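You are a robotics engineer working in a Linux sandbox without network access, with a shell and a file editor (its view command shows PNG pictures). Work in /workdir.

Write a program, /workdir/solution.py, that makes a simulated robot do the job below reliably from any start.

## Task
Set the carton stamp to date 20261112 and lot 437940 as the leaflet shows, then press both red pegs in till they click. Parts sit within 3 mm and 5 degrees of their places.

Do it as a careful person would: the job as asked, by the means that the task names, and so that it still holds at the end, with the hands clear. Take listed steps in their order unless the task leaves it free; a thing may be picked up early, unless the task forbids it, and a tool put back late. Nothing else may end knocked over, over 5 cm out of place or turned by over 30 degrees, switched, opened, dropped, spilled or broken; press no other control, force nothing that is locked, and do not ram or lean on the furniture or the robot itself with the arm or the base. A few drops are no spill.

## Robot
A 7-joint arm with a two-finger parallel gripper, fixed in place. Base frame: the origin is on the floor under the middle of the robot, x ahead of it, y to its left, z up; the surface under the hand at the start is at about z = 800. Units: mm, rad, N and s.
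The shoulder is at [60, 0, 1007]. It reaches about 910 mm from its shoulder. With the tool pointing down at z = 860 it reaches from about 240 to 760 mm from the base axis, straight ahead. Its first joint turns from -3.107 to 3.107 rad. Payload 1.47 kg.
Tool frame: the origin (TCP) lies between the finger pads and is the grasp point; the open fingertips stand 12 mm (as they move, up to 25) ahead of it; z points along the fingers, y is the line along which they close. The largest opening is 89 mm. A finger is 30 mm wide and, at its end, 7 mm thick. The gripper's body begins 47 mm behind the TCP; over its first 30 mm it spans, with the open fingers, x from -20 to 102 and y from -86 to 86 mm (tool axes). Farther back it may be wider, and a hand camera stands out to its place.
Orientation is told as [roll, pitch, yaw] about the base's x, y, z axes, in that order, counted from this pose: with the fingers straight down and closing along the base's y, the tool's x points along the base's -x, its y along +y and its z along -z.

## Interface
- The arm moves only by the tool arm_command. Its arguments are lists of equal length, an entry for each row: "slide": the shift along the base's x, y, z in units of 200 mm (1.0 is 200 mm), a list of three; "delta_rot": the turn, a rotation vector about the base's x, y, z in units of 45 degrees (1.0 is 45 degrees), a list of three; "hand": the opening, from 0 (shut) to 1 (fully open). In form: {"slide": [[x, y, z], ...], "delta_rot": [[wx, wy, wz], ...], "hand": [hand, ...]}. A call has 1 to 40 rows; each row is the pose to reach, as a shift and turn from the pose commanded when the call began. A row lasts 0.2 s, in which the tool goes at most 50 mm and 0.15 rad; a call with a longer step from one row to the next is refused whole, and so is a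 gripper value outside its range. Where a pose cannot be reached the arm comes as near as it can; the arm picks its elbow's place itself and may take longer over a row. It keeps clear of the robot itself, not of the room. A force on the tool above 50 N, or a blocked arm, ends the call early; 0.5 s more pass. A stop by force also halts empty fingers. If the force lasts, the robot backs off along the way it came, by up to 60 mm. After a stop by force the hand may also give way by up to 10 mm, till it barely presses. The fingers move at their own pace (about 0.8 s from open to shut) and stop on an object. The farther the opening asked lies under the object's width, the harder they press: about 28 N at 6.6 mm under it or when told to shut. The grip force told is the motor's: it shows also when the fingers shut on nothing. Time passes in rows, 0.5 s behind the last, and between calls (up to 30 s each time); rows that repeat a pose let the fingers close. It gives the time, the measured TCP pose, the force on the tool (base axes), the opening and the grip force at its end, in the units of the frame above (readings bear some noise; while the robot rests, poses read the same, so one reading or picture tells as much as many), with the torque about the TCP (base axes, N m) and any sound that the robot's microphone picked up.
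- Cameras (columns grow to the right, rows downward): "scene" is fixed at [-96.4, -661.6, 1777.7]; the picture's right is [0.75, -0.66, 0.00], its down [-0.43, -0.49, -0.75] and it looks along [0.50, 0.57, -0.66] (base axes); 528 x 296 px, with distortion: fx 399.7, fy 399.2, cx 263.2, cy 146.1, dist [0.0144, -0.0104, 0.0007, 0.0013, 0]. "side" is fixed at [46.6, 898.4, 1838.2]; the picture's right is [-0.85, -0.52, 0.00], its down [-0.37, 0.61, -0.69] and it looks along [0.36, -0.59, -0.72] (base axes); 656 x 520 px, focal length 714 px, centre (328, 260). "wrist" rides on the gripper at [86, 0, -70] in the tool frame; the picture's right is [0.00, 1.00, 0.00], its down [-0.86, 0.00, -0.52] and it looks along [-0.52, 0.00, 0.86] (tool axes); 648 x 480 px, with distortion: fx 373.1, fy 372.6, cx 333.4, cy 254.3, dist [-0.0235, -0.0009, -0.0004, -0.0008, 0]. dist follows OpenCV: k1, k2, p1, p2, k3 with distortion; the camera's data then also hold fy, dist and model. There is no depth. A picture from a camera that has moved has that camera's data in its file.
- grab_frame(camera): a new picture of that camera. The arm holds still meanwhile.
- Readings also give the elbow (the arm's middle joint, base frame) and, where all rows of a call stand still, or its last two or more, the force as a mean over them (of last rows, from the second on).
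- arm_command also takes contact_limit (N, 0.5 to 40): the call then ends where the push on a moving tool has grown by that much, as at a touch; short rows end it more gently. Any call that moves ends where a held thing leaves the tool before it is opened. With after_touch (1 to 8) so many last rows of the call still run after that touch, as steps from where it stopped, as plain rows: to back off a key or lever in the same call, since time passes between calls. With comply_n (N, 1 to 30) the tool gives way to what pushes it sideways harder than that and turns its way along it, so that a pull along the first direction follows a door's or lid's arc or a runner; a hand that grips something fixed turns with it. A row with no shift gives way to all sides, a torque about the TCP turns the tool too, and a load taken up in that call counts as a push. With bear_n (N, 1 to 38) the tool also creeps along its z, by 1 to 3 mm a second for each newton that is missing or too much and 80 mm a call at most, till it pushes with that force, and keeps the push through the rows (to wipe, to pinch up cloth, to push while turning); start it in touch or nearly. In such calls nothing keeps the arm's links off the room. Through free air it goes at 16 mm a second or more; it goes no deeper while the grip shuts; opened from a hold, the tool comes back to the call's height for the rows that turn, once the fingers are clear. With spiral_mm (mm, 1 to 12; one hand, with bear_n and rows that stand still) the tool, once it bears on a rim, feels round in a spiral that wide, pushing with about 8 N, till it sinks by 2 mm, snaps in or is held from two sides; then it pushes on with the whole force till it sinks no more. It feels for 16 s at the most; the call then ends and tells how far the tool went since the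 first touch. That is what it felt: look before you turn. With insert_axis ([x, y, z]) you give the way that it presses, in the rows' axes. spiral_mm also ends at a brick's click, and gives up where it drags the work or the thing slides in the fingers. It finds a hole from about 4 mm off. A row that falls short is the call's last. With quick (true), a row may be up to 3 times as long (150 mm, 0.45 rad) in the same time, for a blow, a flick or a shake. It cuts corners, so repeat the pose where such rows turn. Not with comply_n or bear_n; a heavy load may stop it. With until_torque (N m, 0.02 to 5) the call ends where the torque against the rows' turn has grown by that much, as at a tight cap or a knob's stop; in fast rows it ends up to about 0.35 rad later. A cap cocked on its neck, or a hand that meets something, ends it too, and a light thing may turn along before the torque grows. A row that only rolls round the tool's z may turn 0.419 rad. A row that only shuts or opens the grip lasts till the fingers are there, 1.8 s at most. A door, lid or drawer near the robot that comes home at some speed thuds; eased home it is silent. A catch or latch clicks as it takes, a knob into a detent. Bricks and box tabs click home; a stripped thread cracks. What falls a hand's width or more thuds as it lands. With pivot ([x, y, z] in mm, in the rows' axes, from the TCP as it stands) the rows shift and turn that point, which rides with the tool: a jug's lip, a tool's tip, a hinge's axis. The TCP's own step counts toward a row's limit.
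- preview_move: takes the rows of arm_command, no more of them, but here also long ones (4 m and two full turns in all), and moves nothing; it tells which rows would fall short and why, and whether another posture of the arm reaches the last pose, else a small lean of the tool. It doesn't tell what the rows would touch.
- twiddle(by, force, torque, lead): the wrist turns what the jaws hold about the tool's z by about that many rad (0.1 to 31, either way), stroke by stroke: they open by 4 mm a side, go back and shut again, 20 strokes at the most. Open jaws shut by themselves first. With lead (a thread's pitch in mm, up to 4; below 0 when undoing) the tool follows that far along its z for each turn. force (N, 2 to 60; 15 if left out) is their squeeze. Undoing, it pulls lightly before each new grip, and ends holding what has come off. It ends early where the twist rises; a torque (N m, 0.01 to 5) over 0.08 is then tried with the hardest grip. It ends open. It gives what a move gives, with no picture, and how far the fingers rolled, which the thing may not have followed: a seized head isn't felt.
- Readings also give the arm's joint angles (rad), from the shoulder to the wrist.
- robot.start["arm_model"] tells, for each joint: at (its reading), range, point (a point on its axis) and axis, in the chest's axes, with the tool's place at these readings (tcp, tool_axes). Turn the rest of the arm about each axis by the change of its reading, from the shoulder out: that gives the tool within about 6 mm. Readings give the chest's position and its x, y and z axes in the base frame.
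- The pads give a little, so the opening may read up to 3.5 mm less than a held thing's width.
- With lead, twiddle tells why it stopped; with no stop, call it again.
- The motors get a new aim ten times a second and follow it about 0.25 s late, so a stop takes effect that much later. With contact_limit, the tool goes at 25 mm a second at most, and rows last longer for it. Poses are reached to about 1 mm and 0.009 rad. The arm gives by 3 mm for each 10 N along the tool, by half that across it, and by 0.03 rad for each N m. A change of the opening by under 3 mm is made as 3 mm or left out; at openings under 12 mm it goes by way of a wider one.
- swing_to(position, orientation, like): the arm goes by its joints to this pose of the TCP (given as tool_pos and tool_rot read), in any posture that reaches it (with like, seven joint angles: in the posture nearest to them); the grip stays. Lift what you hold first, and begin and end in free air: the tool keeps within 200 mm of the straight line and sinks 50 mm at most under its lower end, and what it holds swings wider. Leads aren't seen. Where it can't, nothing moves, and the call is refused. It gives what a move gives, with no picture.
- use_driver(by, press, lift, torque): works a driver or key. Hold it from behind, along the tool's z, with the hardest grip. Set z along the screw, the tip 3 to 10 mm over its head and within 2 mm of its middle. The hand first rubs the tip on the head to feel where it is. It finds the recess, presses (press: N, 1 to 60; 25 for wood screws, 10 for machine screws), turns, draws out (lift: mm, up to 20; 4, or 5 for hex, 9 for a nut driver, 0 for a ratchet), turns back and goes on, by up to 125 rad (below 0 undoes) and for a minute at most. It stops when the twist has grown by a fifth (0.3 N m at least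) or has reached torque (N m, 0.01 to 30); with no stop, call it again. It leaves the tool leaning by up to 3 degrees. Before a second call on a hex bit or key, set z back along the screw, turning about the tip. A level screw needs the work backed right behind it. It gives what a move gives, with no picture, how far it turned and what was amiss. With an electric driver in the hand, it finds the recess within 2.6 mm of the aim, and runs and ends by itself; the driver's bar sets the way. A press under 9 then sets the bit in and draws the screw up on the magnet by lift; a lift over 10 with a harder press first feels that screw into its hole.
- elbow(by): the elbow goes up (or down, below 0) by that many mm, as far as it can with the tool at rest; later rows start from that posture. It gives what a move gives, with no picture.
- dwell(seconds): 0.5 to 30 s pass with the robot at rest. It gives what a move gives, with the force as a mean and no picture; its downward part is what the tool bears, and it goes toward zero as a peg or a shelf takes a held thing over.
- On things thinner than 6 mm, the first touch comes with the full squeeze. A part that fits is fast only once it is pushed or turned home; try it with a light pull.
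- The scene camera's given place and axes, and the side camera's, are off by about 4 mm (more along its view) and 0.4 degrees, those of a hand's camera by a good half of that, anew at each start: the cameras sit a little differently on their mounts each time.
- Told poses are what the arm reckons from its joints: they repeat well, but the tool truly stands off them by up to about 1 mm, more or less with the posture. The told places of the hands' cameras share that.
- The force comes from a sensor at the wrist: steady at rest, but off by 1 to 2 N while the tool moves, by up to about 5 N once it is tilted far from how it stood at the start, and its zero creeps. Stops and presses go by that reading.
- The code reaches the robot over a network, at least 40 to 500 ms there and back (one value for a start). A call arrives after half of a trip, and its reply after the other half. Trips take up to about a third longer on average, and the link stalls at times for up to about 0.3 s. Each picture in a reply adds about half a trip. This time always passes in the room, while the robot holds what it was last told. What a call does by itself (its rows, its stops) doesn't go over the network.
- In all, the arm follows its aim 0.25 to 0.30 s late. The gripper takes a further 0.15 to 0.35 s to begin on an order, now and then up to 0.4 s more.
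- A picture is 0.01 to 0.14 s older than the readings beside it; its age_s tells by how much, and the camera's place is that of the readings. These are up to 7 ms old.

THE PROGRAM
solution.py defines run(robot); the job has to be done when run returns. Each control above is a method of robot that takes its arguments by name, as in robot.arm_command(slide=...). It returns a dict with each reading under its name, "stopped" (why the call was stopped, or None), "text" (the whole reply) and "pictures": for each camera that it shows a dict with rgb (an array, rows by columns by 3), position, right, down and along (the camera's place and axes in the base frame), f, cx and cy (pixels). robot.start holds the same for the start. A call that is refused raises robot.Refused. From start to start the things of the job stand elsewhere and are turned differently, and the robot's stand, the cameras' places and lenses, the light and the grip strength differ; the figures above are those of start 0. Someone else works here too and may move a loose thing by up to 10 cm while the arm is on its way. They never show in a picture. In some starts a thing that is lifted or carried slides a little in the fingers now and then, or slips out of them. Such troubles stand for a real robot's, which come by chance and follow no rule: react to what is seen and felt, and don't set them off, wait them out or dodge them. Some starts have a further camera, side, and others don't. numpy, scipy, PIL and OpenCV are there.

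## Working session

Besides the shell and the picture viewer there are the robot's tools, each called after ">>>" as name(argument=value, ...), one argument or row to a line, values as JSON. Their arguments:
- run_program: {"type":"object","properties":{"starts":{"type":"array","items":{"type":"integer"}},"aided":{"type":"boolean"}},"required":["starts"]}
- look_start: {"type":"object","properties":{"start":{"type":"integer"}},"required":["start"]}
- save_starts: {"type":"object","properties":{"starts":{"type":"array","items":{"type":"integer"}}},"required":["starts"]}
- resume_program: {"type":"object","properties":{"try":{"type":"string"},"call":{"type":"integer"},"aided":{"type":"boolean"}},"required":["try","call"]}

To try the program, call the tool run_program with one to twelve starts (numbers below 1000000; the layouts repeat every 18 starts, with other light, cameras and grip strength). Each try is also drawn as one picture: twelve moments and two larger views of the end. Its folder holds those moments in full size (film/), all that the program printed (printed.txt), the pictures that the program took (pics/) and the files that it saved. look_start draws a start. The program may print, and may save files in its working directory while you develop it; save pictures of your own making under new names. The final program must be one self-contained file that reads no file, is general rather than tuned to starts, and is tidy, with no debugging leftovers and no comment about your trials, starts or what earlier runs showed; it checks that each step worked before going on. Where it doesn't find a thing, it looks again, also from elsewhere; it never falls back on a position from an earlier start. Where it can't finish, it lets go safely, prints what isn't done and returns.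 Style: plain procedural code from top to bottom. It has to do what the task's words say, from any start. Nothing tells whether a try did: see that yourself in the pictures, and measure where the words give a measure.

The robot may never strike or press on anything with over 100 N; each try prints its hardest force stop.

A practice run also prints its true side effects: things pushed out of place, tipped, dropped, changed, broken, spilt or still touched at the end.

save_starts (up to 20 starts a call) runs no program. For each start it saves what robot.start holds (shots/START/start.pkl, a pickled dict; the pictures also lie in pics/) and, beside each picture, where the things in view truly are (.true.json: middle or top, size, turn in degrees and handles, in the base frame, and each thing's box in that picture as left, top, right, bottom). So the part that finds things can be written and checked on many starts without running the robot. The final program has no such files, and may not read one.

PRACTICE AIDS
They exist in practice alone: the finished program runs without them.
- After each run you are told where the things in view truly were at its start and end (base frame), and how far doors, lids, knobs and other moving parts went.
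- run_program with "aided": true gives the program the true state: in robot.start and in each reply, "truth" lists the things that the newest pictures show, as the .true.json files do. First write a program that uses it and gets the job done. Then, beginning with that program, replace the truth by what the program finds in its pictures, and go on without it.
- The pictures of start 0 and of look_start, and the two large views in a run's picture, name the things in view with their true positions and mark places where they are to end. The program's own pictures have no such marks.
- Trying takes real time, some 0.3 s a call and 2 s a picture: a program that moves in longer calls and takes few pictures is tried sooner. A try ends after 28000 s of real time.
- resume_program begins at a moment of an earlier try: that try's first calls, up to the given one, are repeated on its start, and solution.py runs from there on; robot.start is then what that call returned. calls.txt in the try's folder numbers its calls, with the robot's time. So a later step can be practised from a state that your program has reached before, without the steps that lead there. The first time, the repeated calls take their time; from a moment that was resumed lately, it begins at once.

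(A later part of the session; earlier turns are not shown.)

View /workdir/view/a.png

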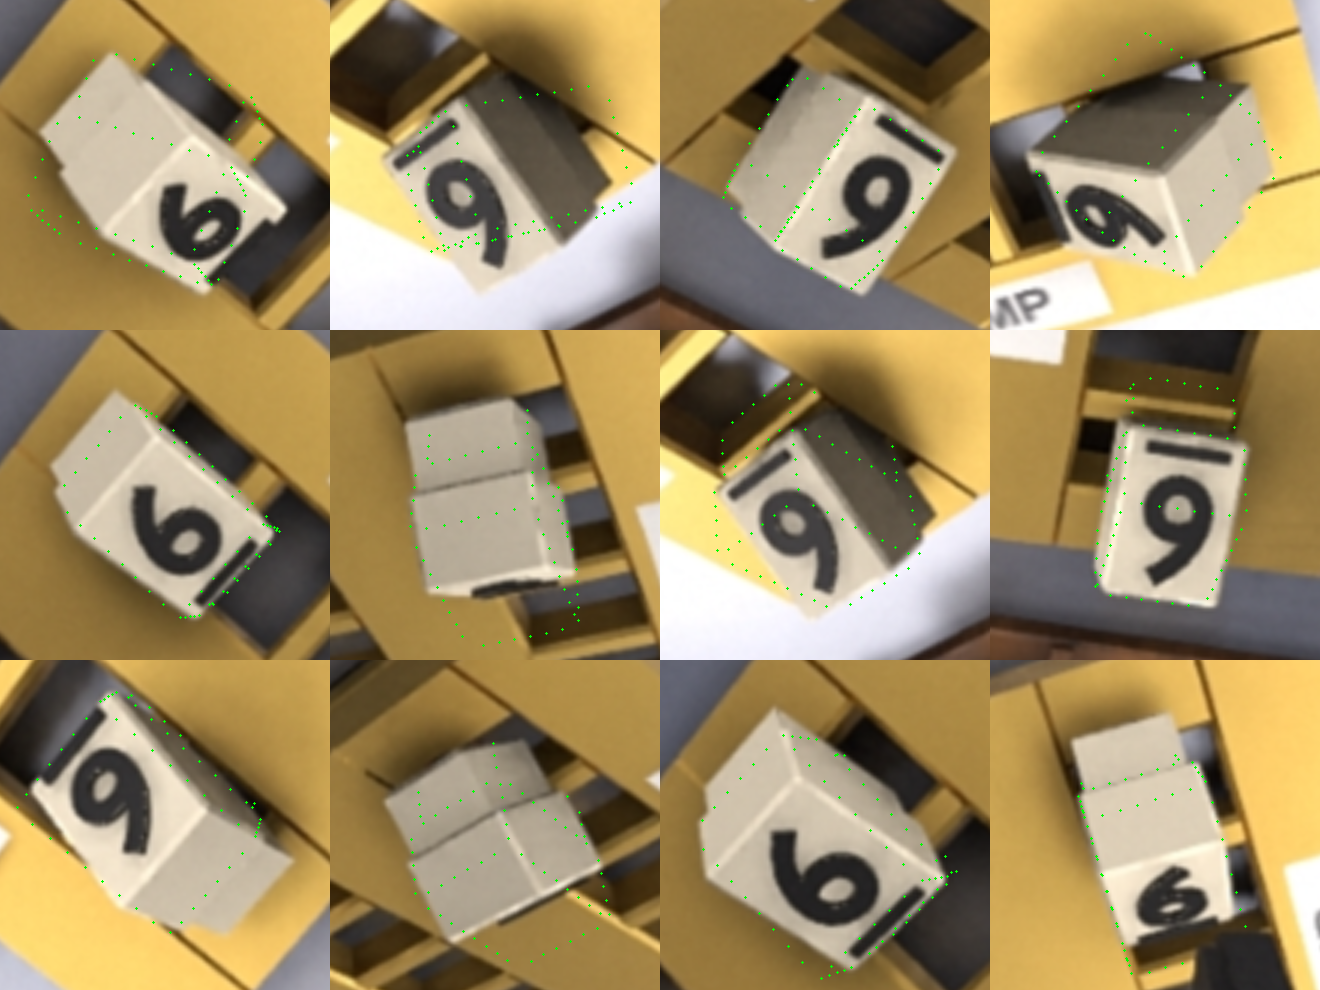

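```bash
cd /workdir && wc -l src/p1.py src/p2.py src/p3.py && cat src/p1.py
```

```text
  694 src/p1.py
  358 src/p2.py
  559 src/p3.py
 1611 total
"""Sets the carton stamp to its date and lot and locks both rows with the red pegs.

Poses are 4 x 4 matrices in the base frame; lengths are in mm and angles in rad.
The frame's x runs along its rows and its y away from its label. A part's origin
is the foot of its shank, its z points to its head and its y to the top of its digit.
"""
from itertools import product
from operator import itemgetter
from types import SimpleNamespace as Record

import cv2
import numpy as np
from scipy.spatial.transform import Rotation

DATE = '20261112'
LOT = '437940'

TABLE = 800.0
PITCH = 24.0
DATE_ROW, LOT_ROW = 30.5, -25.5
SEAT = 5.0
RIM = 18.0
ON_RIM = {'block': 8.3, 'peg': 7.0}
HOVER = 52.0
RELEASE = 8.0
KNOB = 16.0
HEIGHTS = {'block': 30.0, 'peg': 40.0}
HARDEST_PUSH = 43.0
SPARES = '58'
DOWN = np.diag([-1.0, 1.0, -1.0, 1.0])

# Shapes as boxes, each given by its lowest and its highest corner.
SHANK = [(-8.55, -12.5, 1.8), (8.55, 12.5, 13)]
LOT_BLOCK = [(-106, -39.5, 17.4), (-62, -11.5, 34)]
SHAPES = {
    'block': np.array([SHANK, [(-9.7, -13.8, 13.3), (9.7, 13.8, 28.8)]]),
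    'peg': np.array([SHANK, [(-10, -14, 13), (10, 14, 20.7)], [(-6.5, -6.5, 20.7), (6.5, 6.5, 40)]]),
    'frame': np.array([[(-122, -59, 0), (122, 59, 17.4)], LOT_BLOCK]),
    'leaflet': np.array([[(-210, 0, z), (210, 20 + z / 2, z + 19)] for z in range(0, 300, 19)]),
    'carton': np.array([[(-255, -6, 0), (255, 680, 108)]]),
    'board': np.array([[(-90, -70, 0), (90, 70, 7.5)]]),
}
LEAFLET_LEAN = np.radians(30)

# Outlines of the raised digits in tenths of a millimetre; a second or third outline is a hole.
UNDERLINE = '-70,-122 70,-122 70,-102 -70,-102'
DIGITS = {
    '0': ['-9,118 -30,108 -42,96 -52,79 -62,44 -62,10 -58,-17 -44,-48 -17,-69 7,-72 34,-59 51,-34 '
          '59,-5 60,43 53,73 39,97 12,117', '-1,81 15,70 24,35 21,-12 4,-34 -16,-27 -26,8 -26,35 -16,71'],
    '1': ['17,117 -17,117 -17,-74 17,-74'],
    '2': ['-43,109 -59,96 -59,53 -43,69 -28,80 -9,82 8,69 11,50 1,18 -64,-74 59,-74 59,-40 0,-40 '
          '34,11 46,58 39,86 22,107 7,114 -23,116'],
    '3': ['-17,119 -51,108 -51,76 -26,83 -2,81 10,67 8,53 -3,44 -25,40 -24,9 -1,6 12,-8 13,-23 -5,-40 '
          '-29,-38 -54,-26 -54,-61 -23,-73 9,-71 38,-50 49,-15 34,26 45,54 41,89 25,108'],
    '4': ['29,125 -67,10 -67,-15 9,-15 10,-74 46,-74 47,-16 65,-16 65,22 47,23 46,123'],
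    '5': ['-44,119 -45,17 -19,18 1,13 14,2 17,-17 8,-31 -8,-40 -32,-38 -57,-25 -58,-60 -25,-73 11,-70 '
          '41,-48 52,-6 41,26 9,48 -11,52 -11,85 44,86 43,118'],
    '6': ['14,117 -12,99 -38,68 -52,43 -62,-6 -49,-49 -31,-65 -7,-72 32,-62 47,-47 55,-25 50,11 34,30 '
          '13,39 -12,41 2,65 33,92', '-21,3 -7,7 12,3 21,-11 17,-32 2,-40 -14,-37 -27,-10'],
    '7': ['66,115 -60,115 -60,83 12,82 -49,-60 -20,-74'],
    '8': ['-4,118 -36,106 -53,84 -58,60 -42,23 -62,-18 -47,-55 -19,-71 1,-74 37,-63 59,-31 59,-4 40,25 '
          '59,57 54,84 38,106', '-12,5 11,5 25,-15 14,-38 -5,-41 -22,-30 -26,-13',
          '-10,82 10,82 23,65 16,47 -3,41 -21,54'],
    '9': ['3,114 -35,103 -48,91 -58,50 -52,32 -36,12 9,-1 -1,-20 -36,-51 -14,-75 8,-59 38,-24 55,12 '
          '60,43 56,69 44,92 33,104', '-21,72 -5,81 13,76 22,66 23,44 5,35 -12,38 -24,52'],
}

# Colours as ranges of log(R/G) and log(G/B), counted from the cream of the type blocks.
COLOURS = {
    'block': (-0.07, 0.09, -0.05, 0.13),
    'peg': (0.55, 4.0, -0.5, 0.5),
    'brass': (0.0, 0.4, 0.42, 1.2),
    'blue': (-3.0, -0.25, -3.0, -0.3),
    'wood': (0.25, 0.55, 0.1, 0.42),
    'card': (0.1, 0.28, 0.1, 0.35),
    'paper': (-0.07, 0.3, -0.09, 1.2),
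}
BRASS = np.array([0.165, 0.575])

# The height map's corner, cell size and (columns, rows).
MAP_CORNER = np.array([-300.0, -1000.0])
MAP_CELL = 1.5
MAP_SIZE = (1060, 1330)

world = Record()


class Stuck(Exception):
    """The job can't go on."""


# ---------------------------------------------------------------- geometry

def pose(shift=(0, 0, 0), turn=(0, 0, 0)):
    """One pose, or a stack of them, from shifts and rotation vectors."""
    shift, turn = np.broadcast_arrays(np.asarray(shift, float), np.asarray(turn, float))
    result = np.zeros(shift.shape[:-1] + (4, 4))
    result[..., :3, :3] = Rotation.from_rotvec(turn.copy()).as_matrix()
    result[..., :3, 3] = shift
    result[..., 3, 3] = 1
    return result


def place(poses, points):
    return np.asarray(points, float) @ np.swapaxes(poses[..., :3, :3], -1, -2) + poses[..., None, :3, 3]


def raised(poses, height):
    return pose((0, 0, height)) @ poses


def turn_between(start, end):
    return Rotation.from_matrix(end[..., :3, :3] @ np.swapaxes(start[..., :3, :3], -1, -2)).as_rotvec()


def length(vectors):
    return np.linalg.norm(vectors, axis=-1)


def corners(box):
    return np.array(list(product(*np.transpose(box))), float)


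def middle(thing):
    return place(thing.pose, [(0, 0, 15)])[0]


def pocket_pose(pocket):
    return world.frame.pose @ pose(((pocket[1] - 4) * PITCH, pocket[0], SEAT))


def fingertip(opening):
    return np.interp(opening, [28, 36, 44, 60, 89], [25.1, 24.5, 23.6, 21, 12.4])


def lean(poses):
    """The angle between a pose's z and straight up."""
    return np.arccos(np.clip(poses[..., 2, 2], -1, 1))


def new_thing(kind, where, digit=None):
    return Record(kind=kind, pose=where, digit=digit, boxes=SHAPES[kind], known=True, sure=True,
                  examined=False, pocket=None, sightings=[], failures=0)


def doubt(part, point):
    """Keeps no more of a part than that it lies about at a point."""
    part.pose, part.boxes = pose(point - (0, 0, 15)), np.array([[(-19, -19, 0), (19, 19, 31)]])
    part.known, part.sure, part.examined, part.digit, part.pocket = False, False, False, None, None


def things():
    return [thing for thing in (world.frame, world.leaflet) if thing] + world.parts


def loose_parts():
    return [part for part in world.parts if not part.pocket and part is not world.held]


def forget(part):
    world.parts = [other for other in world.parts if other is not part]


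def outlines(digit):
    return [np.array([point.split(',') for point in text.split()], float) / 10
            for text in [UNDERLINE] + DIGITS[digit]]


def along_loop(points, spacing):
    """Points spread along a closed polygon, each with the direction of its side."""
    points = np.asarray(points, float)
    samples = []
    for start, end in zip(points, np.roll(points, -1, 0)):
        count = max(1, int(length(end - start) / spacing))
        for share in (np.arange(count) + 1) / (count + 1):
            samples.append(np.r_[start + share * (end - start), (end - start) / length(end - start)])
    return samples


def along_rectangle(x0, x1, y0, y1, z, spacing):
    return along_loop([(x0, y0, z), (x1, y0, z), (x1, y1, z), (x0, y1, z)], spacing)


def model_edges(kind, digit):
    """Points on the edges of a thing that show in pictures, with their directions."""
    if (kind, digit) in world.edges:
        return world.edges[kind, digit]
    edges = []
    if kind == 'frame':
        edges += along_rectangle(-122, 122, -59, 59, 17.4, 5) + along_rectangle(-122, 122, -59, 59, 0.3, 8)
        edges += along_rectangle(-75.3, 75.3, -56.3, -43, 17.8, 5) + along_rectangle(-106, -62, -39.5, -11.5, 34, 5)
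        for y, first in ((DATE_ROW, 0), (LOT_ROW, 2)):
            for x in (np.arange(first, 9) - 4) * PITCH:
                edges += along_rectangle(x - 9, x + 9, y - 13, y + 13, 17.4, 6)
    elif kind == 'leaflet':
        edges += along_loop([(-210, 0, 0), (210, 0, 0), (210, 0, 303), (-210, 0, 303)], 10)
    else:
        for (x0, y0, z0), (x1, y1, z1) in SHAPES[kind][:2]:
            edges += along_rectangle(x0, x1, y0, y1, z0, 3.2)
            edges += [np.r_[x, y, z, 0, 0, 1] for x in (x0, x1) for y in (y0, y1) for z in np.arange(z0 + 2, z1 - 1, 3)]
        edges += along_rectangle(x0, x1, y0, y1, z1, 3.2)
    if kind == 'peg':
        edges += along_loop([(7.5 * np.cos(a), 7.5 * np.sin(a), 39.4) for a in np.arange(0, 6.2, np.pi / 10)], 3)
    if digit:
        for outline in outlines(digit):
            edges += along_loop(np.c_[outline, np.full(len(outline), 29.6)], 2.5)
    world.edges[kind, digit] = np.array(edges)
    return world.edges[kind, digit]


# ---------------------------------------------------------------- pictures

def make_view(picture, fingers=None):
    """An undistorted picture with its camera. Only the wrist's pictures have fingers."""
    lens = np.array([[picture['f'], 0, picture['cx']], [0, picture.get('fy', picture['f']), picture['cy']], [0, 0, 1]])
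    rgb = np.ascontiguousarray(picture['rgb'])
    maps = cv2.initUndistortRectifyMap(lens, np.array(picture.get('dist', [0] * 5), float), None, lens,
                                       rgb.shape[1::-1], cv2.CV_32FC1)
    rgb = cv2.GaussianBlur(cv2.remap(rgb, *maps, cv2.INTER_CUBIC, borderMode=cv2.BORDER_REPLICATE), (0, 0), 0.6)
    axes = Rotation.from_matrix(np.c_[picture['right'], picture['down'], picture['along']])
    return Record(rgb=rgb, lens=lens, pose=pose(picture['position'], axes.as_rotvec()), fingers=fingers)


def finger_shape(tool, opening):
    tip, inner = fingertip(opening), opening / 2 - 1
    boxes = np.array([[(-15, inner, tip - 14), (15, inner + 8.5, tip)],
                      [(-15, inner, -25), (15, inner + 15, tip - 11)],
                      [(-18, inner, -32), (18, inner + 28, -12)],
                      [(-18, inner, -55), (18, inner + 46, -28)]])
    return Record(pose=tool, boxes=np.vstack([boxes, np.sort(boxes * (1, -1, 1), axis=1)]))


def camera(view):
    return view.pose @ world.camera_error if view.fingers else view.pose


def projection(view):
    return view.lens @ np.linalg.inv(camera(view))[:3]


def project(view, points):
    matrix = projection(view)
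    seen = points @ matrix[:, :3].T + matrix[:, 3]
    return np.where(seen[..., 2:] > 10, seen[..., :2] / np.maximum(seen[..., 2:], 10), -1e4)


def in_picture(view, pixels, margin):
    return ((pixels > margin) & (pixels < np.array(view.rgb.shape[1::-1]) - 1 - margin)).all(-1)


def pixel_on_level(view, pixel, level):
    eye = camera(view)
    ray = eye[:3, :3] @ np.linalg.solve(view.lens, np.r_[pixel, 1])
    return eye[:3, 3] + ray * (level - eye[2, 3]) / min(ray[2], -0.05)


def flatten(view, image, plane, cell, size):
    """Resamples an image of the view onto a grid in the x-y plane of a pose."""
    warp = projection(view) @ plane[:, [0, 1, 3]] @ np.diag([cell, cell, 1])
    return cv2.warpPerspective(image, warp, size, flags=cv2.INTER_LINEAR | cv2.WARP_INVERSE_MAP)


def well_seen(view, corner, cell, count):
    """The cells of a level grid that the view looks down on steeply enough."""
    x, y, z = camera(view)[:3, 3] - corner
    steps = np.arange(count) * cell
    return np.hypot(steps - x, steps[:, None] - y) < 1.35 * z


def silhouette(view, shapes, grow):
    mask = np.zeros(view.rgb.shape[:2], np.uint8)
    for shape in shapes:
        for box in shape.boxes:
            points = corners(box + [[-grow], [grow]])
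            points = (points[:, None, None] * 2 + points[:, None] + points).reshape(-1, 3) / 4
            pixels = project(view, place(shape.pose, points))
            pixels = pixels[pixels[:, 0] != -1e4]
            if len(pixels) > 2:
                cv2.fillConvexPoly(mask, cv2.convexHull(pixels.round().astype(np.int32)), 1)
    return mask


def hidden(view, points):
    """Which points lie behind a known thing or a finger."""
    result = np.zeros(len(points), bool)
    for shape in [thing for thing in things() if thing.known] + [view.fingers]:
        local = place(np.linalg.inv(shape.pose), np.vstack([points, camera(view)[:3, 3]]))
        start, ray = local[:-1], local[-1] - local[:-1] + 1e-9
        near = (shape.boxes[:, None, 0] + 0.2 - start) / ray
        far = (shape.boxes[:, None, 1] - 0.2 - start) / ray
        result |= (np.minimum(near, far).max(2).clip(0) < np.maximum(near, far).min(2).clip(None, 1)).any(0)
    return result


def chroma(rgb):
    logs = np.log(rgb.astype(np.float32) + 2)
    return logs[..., :2] - logs[..., 1:]


def colour_mask(view, colour):
    ratios = chroma(cv2.GaussianBlur(view.rgb, (0, 0), 0.7)) - world.cream.astype(np.float32)
    red_low, red_high, yellow_low, yellow_high = COLOURS[colour]
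    mask = cv2.inRange(ratios, (red_low, yellow_low), (red_high, yellow_high)) > 0
    mask &= (view.rgb.max(2) > 28) & (view.rgb[..., 2] < 251)
    return cv2.morphologyEx(mask.astype(np.uint8), cv2.MORPH_OPEN, np.ones((3, 3), np.uint8))


def disc(radius):
    return cv2.getStructuringElement(cv2.MORPH_ELLIPSE, (2 * int(radius) + 1,) * 2)


def blobs(mask, least):
    count, _, stats, centres = cv2.connectedComponentsWithStats(mask)
    return [(centres[i], stats[i, 4]) for i in range(1, count) if stats[i, 4] >= least]


# ---------------------------------------------------------------- fitting shapes to pictures

def gather_evidence(probes, views):
    """Pairs each probe (points, colour, weight) with a map of each view that is high on that colour."""
    evidence = []
    for view in views:
        clear = 1.0 - silhouette(view, [view.fingers] if view.fingers else [], 1.5)
        for points, colour, weight in probes:
            mask = cv2.morphologyEx(colour_mask(view, colour), cv2.MORPH_CLOSE, disc(3))
            image = cv2.GaussianBlur(weight * (2.0 * mask - 1) * clear, (0, 0), 1.5)
            evidence.append((view, points, image.astype(np.float32)))
    return evidence


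def climb(poses, evidence, steps, keep):
    """Moves many guessed poses about till their probe points show the right colours; best first."""
    def score(guesses):
        return sum(cv2.remap(image, project(view, place(guesses, points)).astype(np.float32), None,
                             cv2.INTER_LINEAR).mean(1) for view, points, image in evidence)

    scores = score(poses)
    for turn in range(100):
        best = np.argsort(-scores)[:max(keep, int(400 * 0.96 ** turn))]
        poses, scores = poses[best], scores[best]
        jumps = world.random.normal(size=(len(poses), 6)) * steps * 0.978 ** turn
        tried = pose(poses[:, :3, 3] + jumps[:, :3], jumps[:, 3:]) @ pose(-poses[:, :3, 3]) @ poses
        tried_scores = score(tried)
        better = tried_scores > scores
        poses[better], scores[better] = tried[better], tried_scores[better]
    best = np.argsort(-scores)
    return poses[best], scores[best]


def find_edges(view, thing, reach):
    """For each visible edge point: its normal in the picture, the edge found along it, its strength."""
    edges = model_edges(thing.kind, thing.digit)
    points = place(thing.pose, edges[:, :3])
    pixels = project(view, points)
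    along = project(view, place(thing.pose, edges[:, :3] + edges[:, 3:])) - pixels
    visible = in_picture(view, pixels, 3 + reach) & (length(along) > 0.2) & ~hidden(view, points)
    if not visible.any():
        return np.zeros((0, 3)), np.zeros((0, 2)), np.zeros(0), np.zeros(0)
< truncated lines 364-442 >
...t(np.maximum(windows ** 2 @ masks.T - (windows @ masks.T) ** 2 / count, 25 * count))
    return (windows @ faces.T).reshape(-1, 10, 36) / spread[:, None]


def standing_blocks(view):
    """Black digits that face up in a view, as (digit, yaw, middle of the face); the red ones are feet."""
    corner = pixel_on_level(view, view.lens[:2, 2], TABLE + 29.5) - (450, 450, 0)
    placed = [thing for thing in things() if thing.pocket or thing is world.held or thing is world.leaflet]
    cream = colour_mask(view, 'block') * (1 - silhouette(view, [view.fingers] + placed, 1))
    cream, red, grey = [flatten(view, image, pose(corner), 1, (900, 900))
                        for image in (255 * cream, 255 * colour_mask(view, 'peg'), view.rgb[..., 0])]
    ink = (grey < 0.6 * cv2.dilate(grey, np.ones((7, 7), np.uint8))).astype(np.float32)
    cream = cv2.morphologyEx(cream, cv2.MORPH_CLOSE, np.ones((7, 7), np.uint8))
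    likely = (cv2.blur(cream, (17, 17)) > 200) & (cv2.blur(ink, (13, 13)) > 0.17) & (cv2.blur(red, (13, 13)) < 12)
    likely &= well_seen(view, corner, 1, 900)
    rows, columns = np.nonzero(likely[17:-17, 17:-17])
    if not len(rows):
        return []
    windows = np.lib.stride_tricks.sliding_window_view(grey, (35, 35))
    scores = np.vstack([match_digits(windows[rows[i:i + 2000], columns[i:i + 2000]]).reshape(-1, 360)
                        for i in range(0, len(rows), 2000)])
    best, result = scores.max(1), []
    while best.max() > 0.72:
        i = best.argmax()
        digit, angle = divmod(scores[i].argmax(), 36)
        result.append((str(digit), np.radians(10 * angle), corner + (columns[i] + 17, rows[i] + 17, 0)))
        best[np.hypot(rows - rows[i], columns - columns[i]) < 16] = 0
    return result


def face_reading(part, views):
    """The digit on a part's head in the views that face it: (digit, turned by half a turn, score)."""
    scores = []
    face = part.pose @ pose((0, 0, 29.5))
    for view in views:
        sight = camera(view)[:3, 3] - face[:3, 3]
        points = place(face, list(product((-6, 0, 6), (-10, 0, 10), [0])))
        clear = in_picture(view, project(view, points), 3) & ~hidden(view, points)
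        if sight @ face[:3, 2] > 0.35 * length(sight) and clear.all():
            grey = flatten(view, view.rgb[..., 1], face @ pose((-19, -19, 0)), 1, (39, 39))
            windows = np.lib.stride_tricks.sliding_window_view(grey, (35, 35)).reshape(-1, 35, 35)
            scores.append(match_digits(windows)[:, :, ::18].max(0))
    if not scores:
        return None, False, 0.0
    scores = np.mean(scores, 0)
    digit, turned = divmod(scores.argmax(), 2)
    return str(digit), bool(turned), scores.max()


# ---------------------------------------------------------------- finding things

def find_frame(views):
    """The frame's rough pose, from its blue LOT block and its brass; None where it doesn't show."""
    lot = np.mean(LOT_BLOCK, 0)
    guesses = [pose(pixel_on_level(view, centre, TABLE + lot[2]), (0, 0, yaw)) @ pose(-lot)
               for view in views
               for centre, _ in blobs(cv2.morphologyEx(colour_mask(view, 'blue'), cv2.MORPH_CLOSE, disc(3)), 12)
               for yaw in np.arange(0, 6.2, np.pi / 18)]
    guesses = [guess for guess in guesses if length(guess[:2, 3]) < 1100]
    if not guesses:
        return None
    brass = [(x, y, RIM) for x in np.linspace(-116, 116, 13) for y in (2, 53)]
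    brass += [(x, y, RIM) for x in (-116, 116) for y in (-53, -35, -15, 15, 35)]
    around = np.array(along_rectangle(-134, 134, -71, 71, 9, 20))[:, :3]
    blue = list(product((-102, -84, -66), (-36, -15), [34]))
    probes = [(brass, 'brass', 1.0), (around, 'brass', -1.0), (blue, 'blue', 0.5)]
    poses, scores = climb(np.array(guesses), gather_evidence(probes, views), (5, 5, 0, 0, 0, 0.06), 20)
    print('find_frame', poses[0][:2, 3].round(), scores[0].round(2), len(views))  #D
    return poses[0] if scores[0] > 0.7 else None


def balance_colours(views):
    points = place(world.frame.pose, [(x, y, RIM) for x in range(-100, 101, 10) for y in (0, 5, 52)])
    samples = []
    for view in views:
        pixels = project(view, points)
        columns, rows = pixels[in_picture(view, pixels, 2) & ~hidden(view, points)].round().astype(int).T
        samples += list(chroma(view.rgb[rows, columns]))
    world.cream = np.median(samples, 0) - BRASS


def find_furniture(views):
    """Finds what the hand has to keep clear of: the leaflet, the nearer carton and the two boards."""
    def guesses(reaches, yaws):
        return np.array([pose(world.shoulder * (1, 1, 0), (0, 0, bearing)) @ pose((reach, 0, TABLE), (0, 0, yaw))
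                         for reach in reaches for bearing in np.arange(-1.2, 2.2, 50 / reach) for yaw in yaws])

    def best(poses, colour, inside, around, also=()):
        probes = [(inside, colour, 1.0), (around, colour, -1.0)] + [(inside, other, 0.7) for other in also]
        return climb(poses, gather_evidence(probes, views), (16, 16, 0, 0, 0, 0.07), 40)

    spread = guesses(range(560, 1050, 45), np.arange(-2.4, -0.7, 0.2)) @ pose(turn=(-LEAFLET_LEAN, 0, 0))
    fits = []
    while len(fits) < 4 and not any(share > 0.33 for share, _ in fits):
        poses, scores = best(
            spread, 'paper', [(x, 0, 8) for x in range(-200, 201, 25)] + list(product((-200, 200), [0], range(30, 200, 25))),
            [(x, -12, -7) for x in range(-200, 201, 25)] + list(product((-222, 222), [0], range(5, 175, 25))),
            ['block'])
        leaflet = new_thing('leaflet', poses[0])
        fits.append((refine(leaflet, views, (8, 8, 0, 0, 0, 0.04), (9, 6, 4, 3, 2)), leaflet))
        spread = spread[length(spread[:, :2, 3] - poses[0][:2, 3]) > 130]
        print('leaflet', leaflet.pose[:2, 3].round(), scores[0].round(2), round(fits[-1][0], 2))  #D
    share, leaflet = max(fits, key=itemgetter(0))
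    world.leaflet = leaflet if share > 0.22 else None
    poses, scores = best(
        guesses(range(500, 1050, 55), np.arange(-1.6, 1.7, 0.25)), 'card',
        list(product(range(-235, 236, 47), [2], (12, 90))) + list(product((-235, 235), range(20, 200, 30), [100])),
        list(product(range(-235, 236, 25), [-12], [0])) + list(product((-258, 258), range(0, 200, 30), [100])))
    print('carton', poses[0][:2, 3].round(), scores[0].round(2))  #D
    world.furniture = [new_thing('carton', poses[0])] if scores[0] > 1.0 else []
    spread = guesses(range(300, 950, 50), np.arange(0, 3.1, 0.35))
    for _ in range(2):
        poses, scores = best(spread, 'wood', np.array(along_rectangle(-86, 86, -66, 66, 6, 15))[:, :3],
                             np.array(along_rectangle(-94, 94, -74, 74, 3, 15))[:, :3])
        print('board', poses[0][:2, 3].round(), scores[0].round(2))  #D
        if scores[0] > 1.5:
            world.furniture.append(new_thing('board', poses[0]))
        spread = spread[length(spread[:, :2, 3] - poses[0][:2, 3]) > 250]


def coloured_share(part, view, mask):
    """How much of a part shows, by its colour or its edges, where it should be; None where the view can't tell."""
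    points = place(part.pose, list(product((-6, 0, 6), (-9, 0, 9), (8, 17))))
    pixels = project(view, points)
    others = [view.fingers] + [thing for thing in things() if thing is not part and thing.kind != 'frame']
    if not in_picture(view, pixels, 12).all():
        return None
    columns, rows = pixels.round().astype(int).T
    clear = silhouette(view, others, 1)[rows, columns] == 0
    if clear.mean() < 0.6:
        return None
    share = mask[rows, columns][clear].mean()
    return 1.0 if share < 0.35 and part.known and fit_share(part, view) > 0.5 else share


def crossing(sightings):
    """The point nearest to the lines of sight (view, point), and the widest miss."""
    across, aims = [np.diag([0, 0, 0.002])], [sightings[-1][1]]
    for view, point in sightings:
        ray = point - camera(view)[:3, 3]
        across.append(np.eye(3) - np.outer(ray, ray) / (ray @ ray))
        aims.append(point)
    centre = np.linalg.solve(sum(across), sum(a @ b for a, b in zip(across, aims)))
    return centre, max(length(a @ (centre - b)) for a, b in zip(across, aims))


def fit_share(thing, view):
    """How well a thing fits a view where it is thought to be; it is left there."""
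    before = thing.pose
    share = refine(thing, [view], (1, 1, 0, 0, 0, 0.03), (3, 2, 1.5))
    thing.pose = before
    return share


def note_standing_blocks(view):
    for digit, yaw, face in standing_blocks(view):
        tops = [place(part.pose, [(0, 0, 29.5 if part.known else 15)])[0] for part in world.parts]
        near = [part for part, top in zip(world.parts, tops) if part.kind == 'block'
                and length(pixel_on_level(view, project(view, top), face[2]) - face) < (14 if part.known else 24)]
        if any(part.pocket or part is world.held or part.examined and fit_share(part, view) > 0.45 for part in near):
            continue
        block = new_thing('block', pose(face, (0, 0, yaw)) @ pose((0, 0, -29.5)), digit)
        block.sightings = [(view, face)]
        same = [part for part in near if part.digit == digit and length(turn_between(part.pose, block.pose)) < 0.5]
        if same:
            top, miss = crossing(same[0].sightings[-3:] + block.sightings)
            if miss < 2.5:
                block.sightings = same[0].sightings[-3:] + block.sightings
                block.pose = pose(top, (0, 0, yaw)) @ pose((0, 0, -29.5))
        rivals = [fit_share(part, view) for part in near if part.sure and not same]
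        others = [part for part in world.parts if all(part is not other for other in near)]
        before, world.parts = world.parts, others + [block]
        spread = (2, 2, 2, 0.05, 0.05, 0.15) if len(block.sightings) > 1 else (2, 2, 0, 0, 0, 0.15)
        share = refine(block, [seen for seen, _ in block.sightings], spread, (3, 2.5, 2, 1.5))
        block.sure = share > 0.56 and lean(block.pose) < 0.09
        block.share = share  #D
        if share < max([0.45] + [rival + 0.1 for rival in rivals]):
            world.parts = before
        elif same:
            vars(same[0]).update(vars(block), failures=same[0].failures)
            world.parts = others + same[:1]


def note_other_parts(view, masks):
    """Adds what has a part's colour but is no known part; it has yet to be examined."""
    explained = silhouette(view, [view.fingers] + [thing for thing in things() if thing.kind != 'frame'], 3)
    label = Record(pose=world.frame.pose, boxes=np.array([[(-76, -57, 17), (76, -42, 18)], LOT_BLOCK]))
    reflection = Record(pose=raised(world.frame.pose, -RIM), boxes=world.frame.boxes[:1])
    explained |= silhouette(view, [label], 2) | (silhouette(view, [reflection], 1) > silhouette(view, [world.frame], 0))
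    corner = pixel_on_level(view, view.lens[:2, 2], TABLE + 14) - (450, 450, 0)
    for kind, mask in masks.items():
        patches = cv2.morphologyEx(flatten(view, mask * (1 - explained), pose(corner), 1.5, (600, 600)),
                                   cv2.MORPH_CLOSE, disc(2))
        patches = cv2.morphologyEx(patches * well_seen(view, corner, 1.5, 600), cv2.MORPH_OPEN, disc(4))
        for centre, area in blobs(patches, 130):
            point = corner + np.r_[1.5 * centre, 0]
            taken = [middle(part) for part in world.parts if not part.known] + world.bare
            fresh = all(length(other - point) > 28 for other in taken)
            if fresh and area < 1800 and in_picture(view, project(view, point), 20) and 300 < length(point[:2]) < 1000:
                world.parts.append(new_thing(kind, None))
                doubt(world.parts[-1], point)
                log('new', kind, point.round(), area)  #D


def notice(views):
    """Brings the list of loose parts up to date with new pictures."""
    masks = [{kind: cv2.morphologyEx(colour_mask(view, kind), cv2.MORPH_CLOSE, disc(3)) for kind in ('block', 'peg')}
             for view in views]
    for view in views:
        note_standing_blocks(view)
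    for view, mask in zip(views, masks):
        note_other_parts(view, mask)
    for part in loose_parts():
        shares = [coloured_share(part, view, mask[part.kind]) for view, mask in zip(views, masks)]
        shares = [share for share in shares if share is not None]
        if shares and np.mean(shares[-2:]) < (0.35 if part.known else 0.15):
            print('gone', part.kind, part.digit, middle(part).round(), np.round(shares, 2))  #D
            forget(part)


def identify(part, views):
    """Finds the pose of a part that may lie any way from close views of it; False if none fits."""
    centre = middle(part)
    sightings = []
    for view in views:
        others = [view.fingers] + [thing for thing in things() if thing is not part and thing.kind != 'frame']
        mask = cv2.morphologyEx(colour_mask(view, part.kind), cv2.MORPH_CLOSE, disc(5))
        mask = cv2.morphologyEx(mask * (1 - silhouette(view, others, 0.5)), cv2.MORPH_OPEN, disc(5))
        points = [pixel_on_level(view, pixel, centre[2]) for pixel, _ in blobs(mask, 400)]
        sightings += [(view, point) for point in sorted(points, key=lambda p: length(p - centre))[:1]
                      if length(point - centre) < 45]
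    if len(sightings) < 2:
        return False
    centre = crossing(sightings)[0]
    part.boxes, part.digit, part.known, part.sightings = SHAPES[part.kind], None, True, []
    half = np.array([0, 0, 15 if part.kind == 'block' else 17.5])
    inner = np.vstack([corners(box + [[1.3], [-1.3]]) for box in part.boxes]) - half
    probes = gather_evidence([(inner, part.kind, 1.0)], views)
    starts = []
    for rest in np.pi / 2 * np.array([(0, 0, 0), (2, 0, 0), (1, 0, 0), (0, 1, 0)]):
        guesses = pose(centre, np.outer(np.arange(0, 6.28, np.pi / 36), (0, 0, 1))) @ pose(turn=rest)
        level = climb(guesses, probes, (1.5, 1.5, 1.5, 0, 0, 0.08), 20)[0]
        leaning = climb(level, probes, (1, 1, 1, 0.12, 0.12, 0.08), 20)[0]
        for found in (level[0], leaning[0]):
            for flip in range(2 if part.kind == 'block' else 1):
                starts.append(found @ pose(turn=(flip * np.pi, 0, 0)) @ pose(-half))
    results = []
    for part.pose in starts:
        quality = refine(part, views, (3, 3, 3, 0.15, 0.15, 0.15), (6, 4, 3, 2, 1.5))
        reading = face_reading(part, views) if part.kind == 'block' else (None, False, 0.0)
        results.append((quality + 0.3 * max(0, reading[2] - 0.5), quality, part.pose, reading))
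    _, quality, part.pose, (digit, turned, score) = max(results, key=lambda result: result[0])
    print('identify', part.kind, digit, round(score, 2), np.round(sorted([r[0] for r in results])[::-1][:5], 2), middle(part).round(1), part.pose[2, :3].round(2))  #D
    if score > 0.75:
        part.digit, part.pose = digit, part.pose @ pose(turn=(0, 0, np.pi * turned))
        refine(part, views, (1, 1, 1, 0.05, 0.05, 0.05), (2, 1.5))
    part.sure = part.examined = quality > 0.42
    return part.sure
```

```bash
cd /workdir && sed -n 360,445p src/p1.py
```

```text
    normal = along[:, ::-1] * (-1, 1)
    offsets = np.arange(-reach - 1, reach + 1.01, 0.5)
    profile = 0.0
    for side in (-1.2, 0, 1.2):
        grid = pixels[:, None] + offsets[:, None] * normal[:, None] + side * along[:, None]
        profile = profile + cv2.remap(view.rgb, grid.astype(np.float32), None, cv2.INTER_LINEAR) / 3
    slope = length(profile[:, 2:] - profile[:, :-2])
    offsets = offsets[2:-2]
    peaks = (slope[:, 1:-1] >= slope[:, 2:]) & (slope[:, 1:-1] > slope[:, :-2])
    best = (peaks * np.sqrt(slope[:, 1:-1]) * np.exp(-(offsets / reach) ** 2)).argmax(1)
    rows = np.arange(len(best))
    before, at, after = slope[rows, best], slope[rows, best + 1], slope[rows, best + 2]
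    found = offsets[best] + 0.25 * np.clip((before - after) / (before - 2 * at + after - 1e-6), -1, 1)
    strength = peaks[rows, best] * np.clip((at - 3) / 10, 0, 1)
    return edges[visible, :3], normal, (normal * pixels).sum(1) + found, strength


def refine(thing, views, spread, reaches, axes=np.eye(4), calibrate=False):
    """Fits a thing's edges to the views and returns the share of them that is found there.

    spread tells how far the pose may be off along and about the given axes. With
    calibrate, the wrist camera's seat on its mount is fitted too.
    """
    pivot = pose(middle(thing)) @ pose(-axes[:3, 3]) @ axes
    relative = np.linalg.inv(pivot) @ thing.pose
    error = world.camera_error
    spread = np.r_[spread, np.array([3, 3, 3, 0.01, 0.01, 0.01]) * calibrate]
    free = np.diag(spread)[spread > 0]
    state = np.zeros(len(free))

    def misses(state):
        change = state @ free
        thing.pose = pivot @ pose(change[:3], change[3:6]) @ relative
        world.camera_error = error @ pose(change[6:9], change[9:])
        return np.concatenate([(project(view, place(thing.pose, points)) * normal).sum(1) - target
                               for view, (points, normal, target, _) in zip(views, found)])

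    for reach in reaches:
        found = [find_edges(view, thing, reach) for view in views]
        strength = np.concatenate([edges[3] for edges in found])
        now = misses(state)
        slopes = np.stack([(misses(state + 0.01 * step) - now) / 0.01 for step in np.eye(len(state))], 1)
        change = np.zeros(len(state))
        for _ in range(5):
            weight = 0.5 * strength / (1 + ((now + slopes @ change) / (0.2 + reach / 4)) ** 2)
            change = -np.linalg.solve(slopes.T * weight @ slopes + np.eye(len(state)), slopes.T * weight @ now + state)
        state = state + change
        now = misses(state)
    return (strength * (abs(now) < 0.9)).sum() / max(len(now), 20)


# ---------------------------------------------------------------- reading digits

def digit_templates():
    """Each digit's face at every 10 degrees, as normalised rows over a 35 mm square."""
    grid = np.stack(np.meshgrid(np.arange(35) - 17.0, np.arange(35) - 17.0), -1)
    faces, masks = [], []
    for digit in DIGITS:
        face = np.ones((500, 500), np.float32)
        for index, outline in enumerate(outlines(digit)):
            cv2.fillPoly(face, [np.round(outline * 10 + 250).astype(np.int32)], float(index > 1))
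        face = cv2.GaussianBlur(face, (0, 0), 8)
        for angle in np.radians(np.arange(0, 360, 10)):
            local = grid @ pose(turn=(0, 0, angle))[:2, :2]
            mask = (abs(local) < (9, 13.5)).all(-1).ravel()
            values = cv2.remap(face, (local * 10 + 250).astype(np.float32), None, cv2.INTER_LINEAR).ravel()
            values = (values - values[mask].mean()) * mask
            faces.append(values / length(values))
            masks.append(mask)
    return np.array(faces, np.float32), np.array(masks[:36], np.float32)


def match_digits(windows):
    """Correlation of 35 mm windows with every digit at every angle."""
    faces, masks = world.templates
    windows = windows.reshape(len(windows), -1).astype(np.float32)
    count = masks.sum(1)
    spread = np.sqrt(np.maximum(windows ** 2 @ masks.T - (windows @ masks.T) ** 2 / count, 25 * count))
    return (windows @ faces.T).reshape(-1, 10, 36) / spread[:, None]


def standing_blocks(view):
    """Black digits that face up in a view, as (digit, yaw, middle of the face); the red ones are feet."""
    corner = pixel_on_level(view, view.lens[:2, 2], TABLE + 29.5) - (450, 450, 0)
    placed = [thing for thing in things() if thing.pocket or thing is world.held or thing is world.leaflet]
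    cream = colour_mask(view, 'block') * (1 - silhouette(view, [view.fingers] + placed, 1))
```

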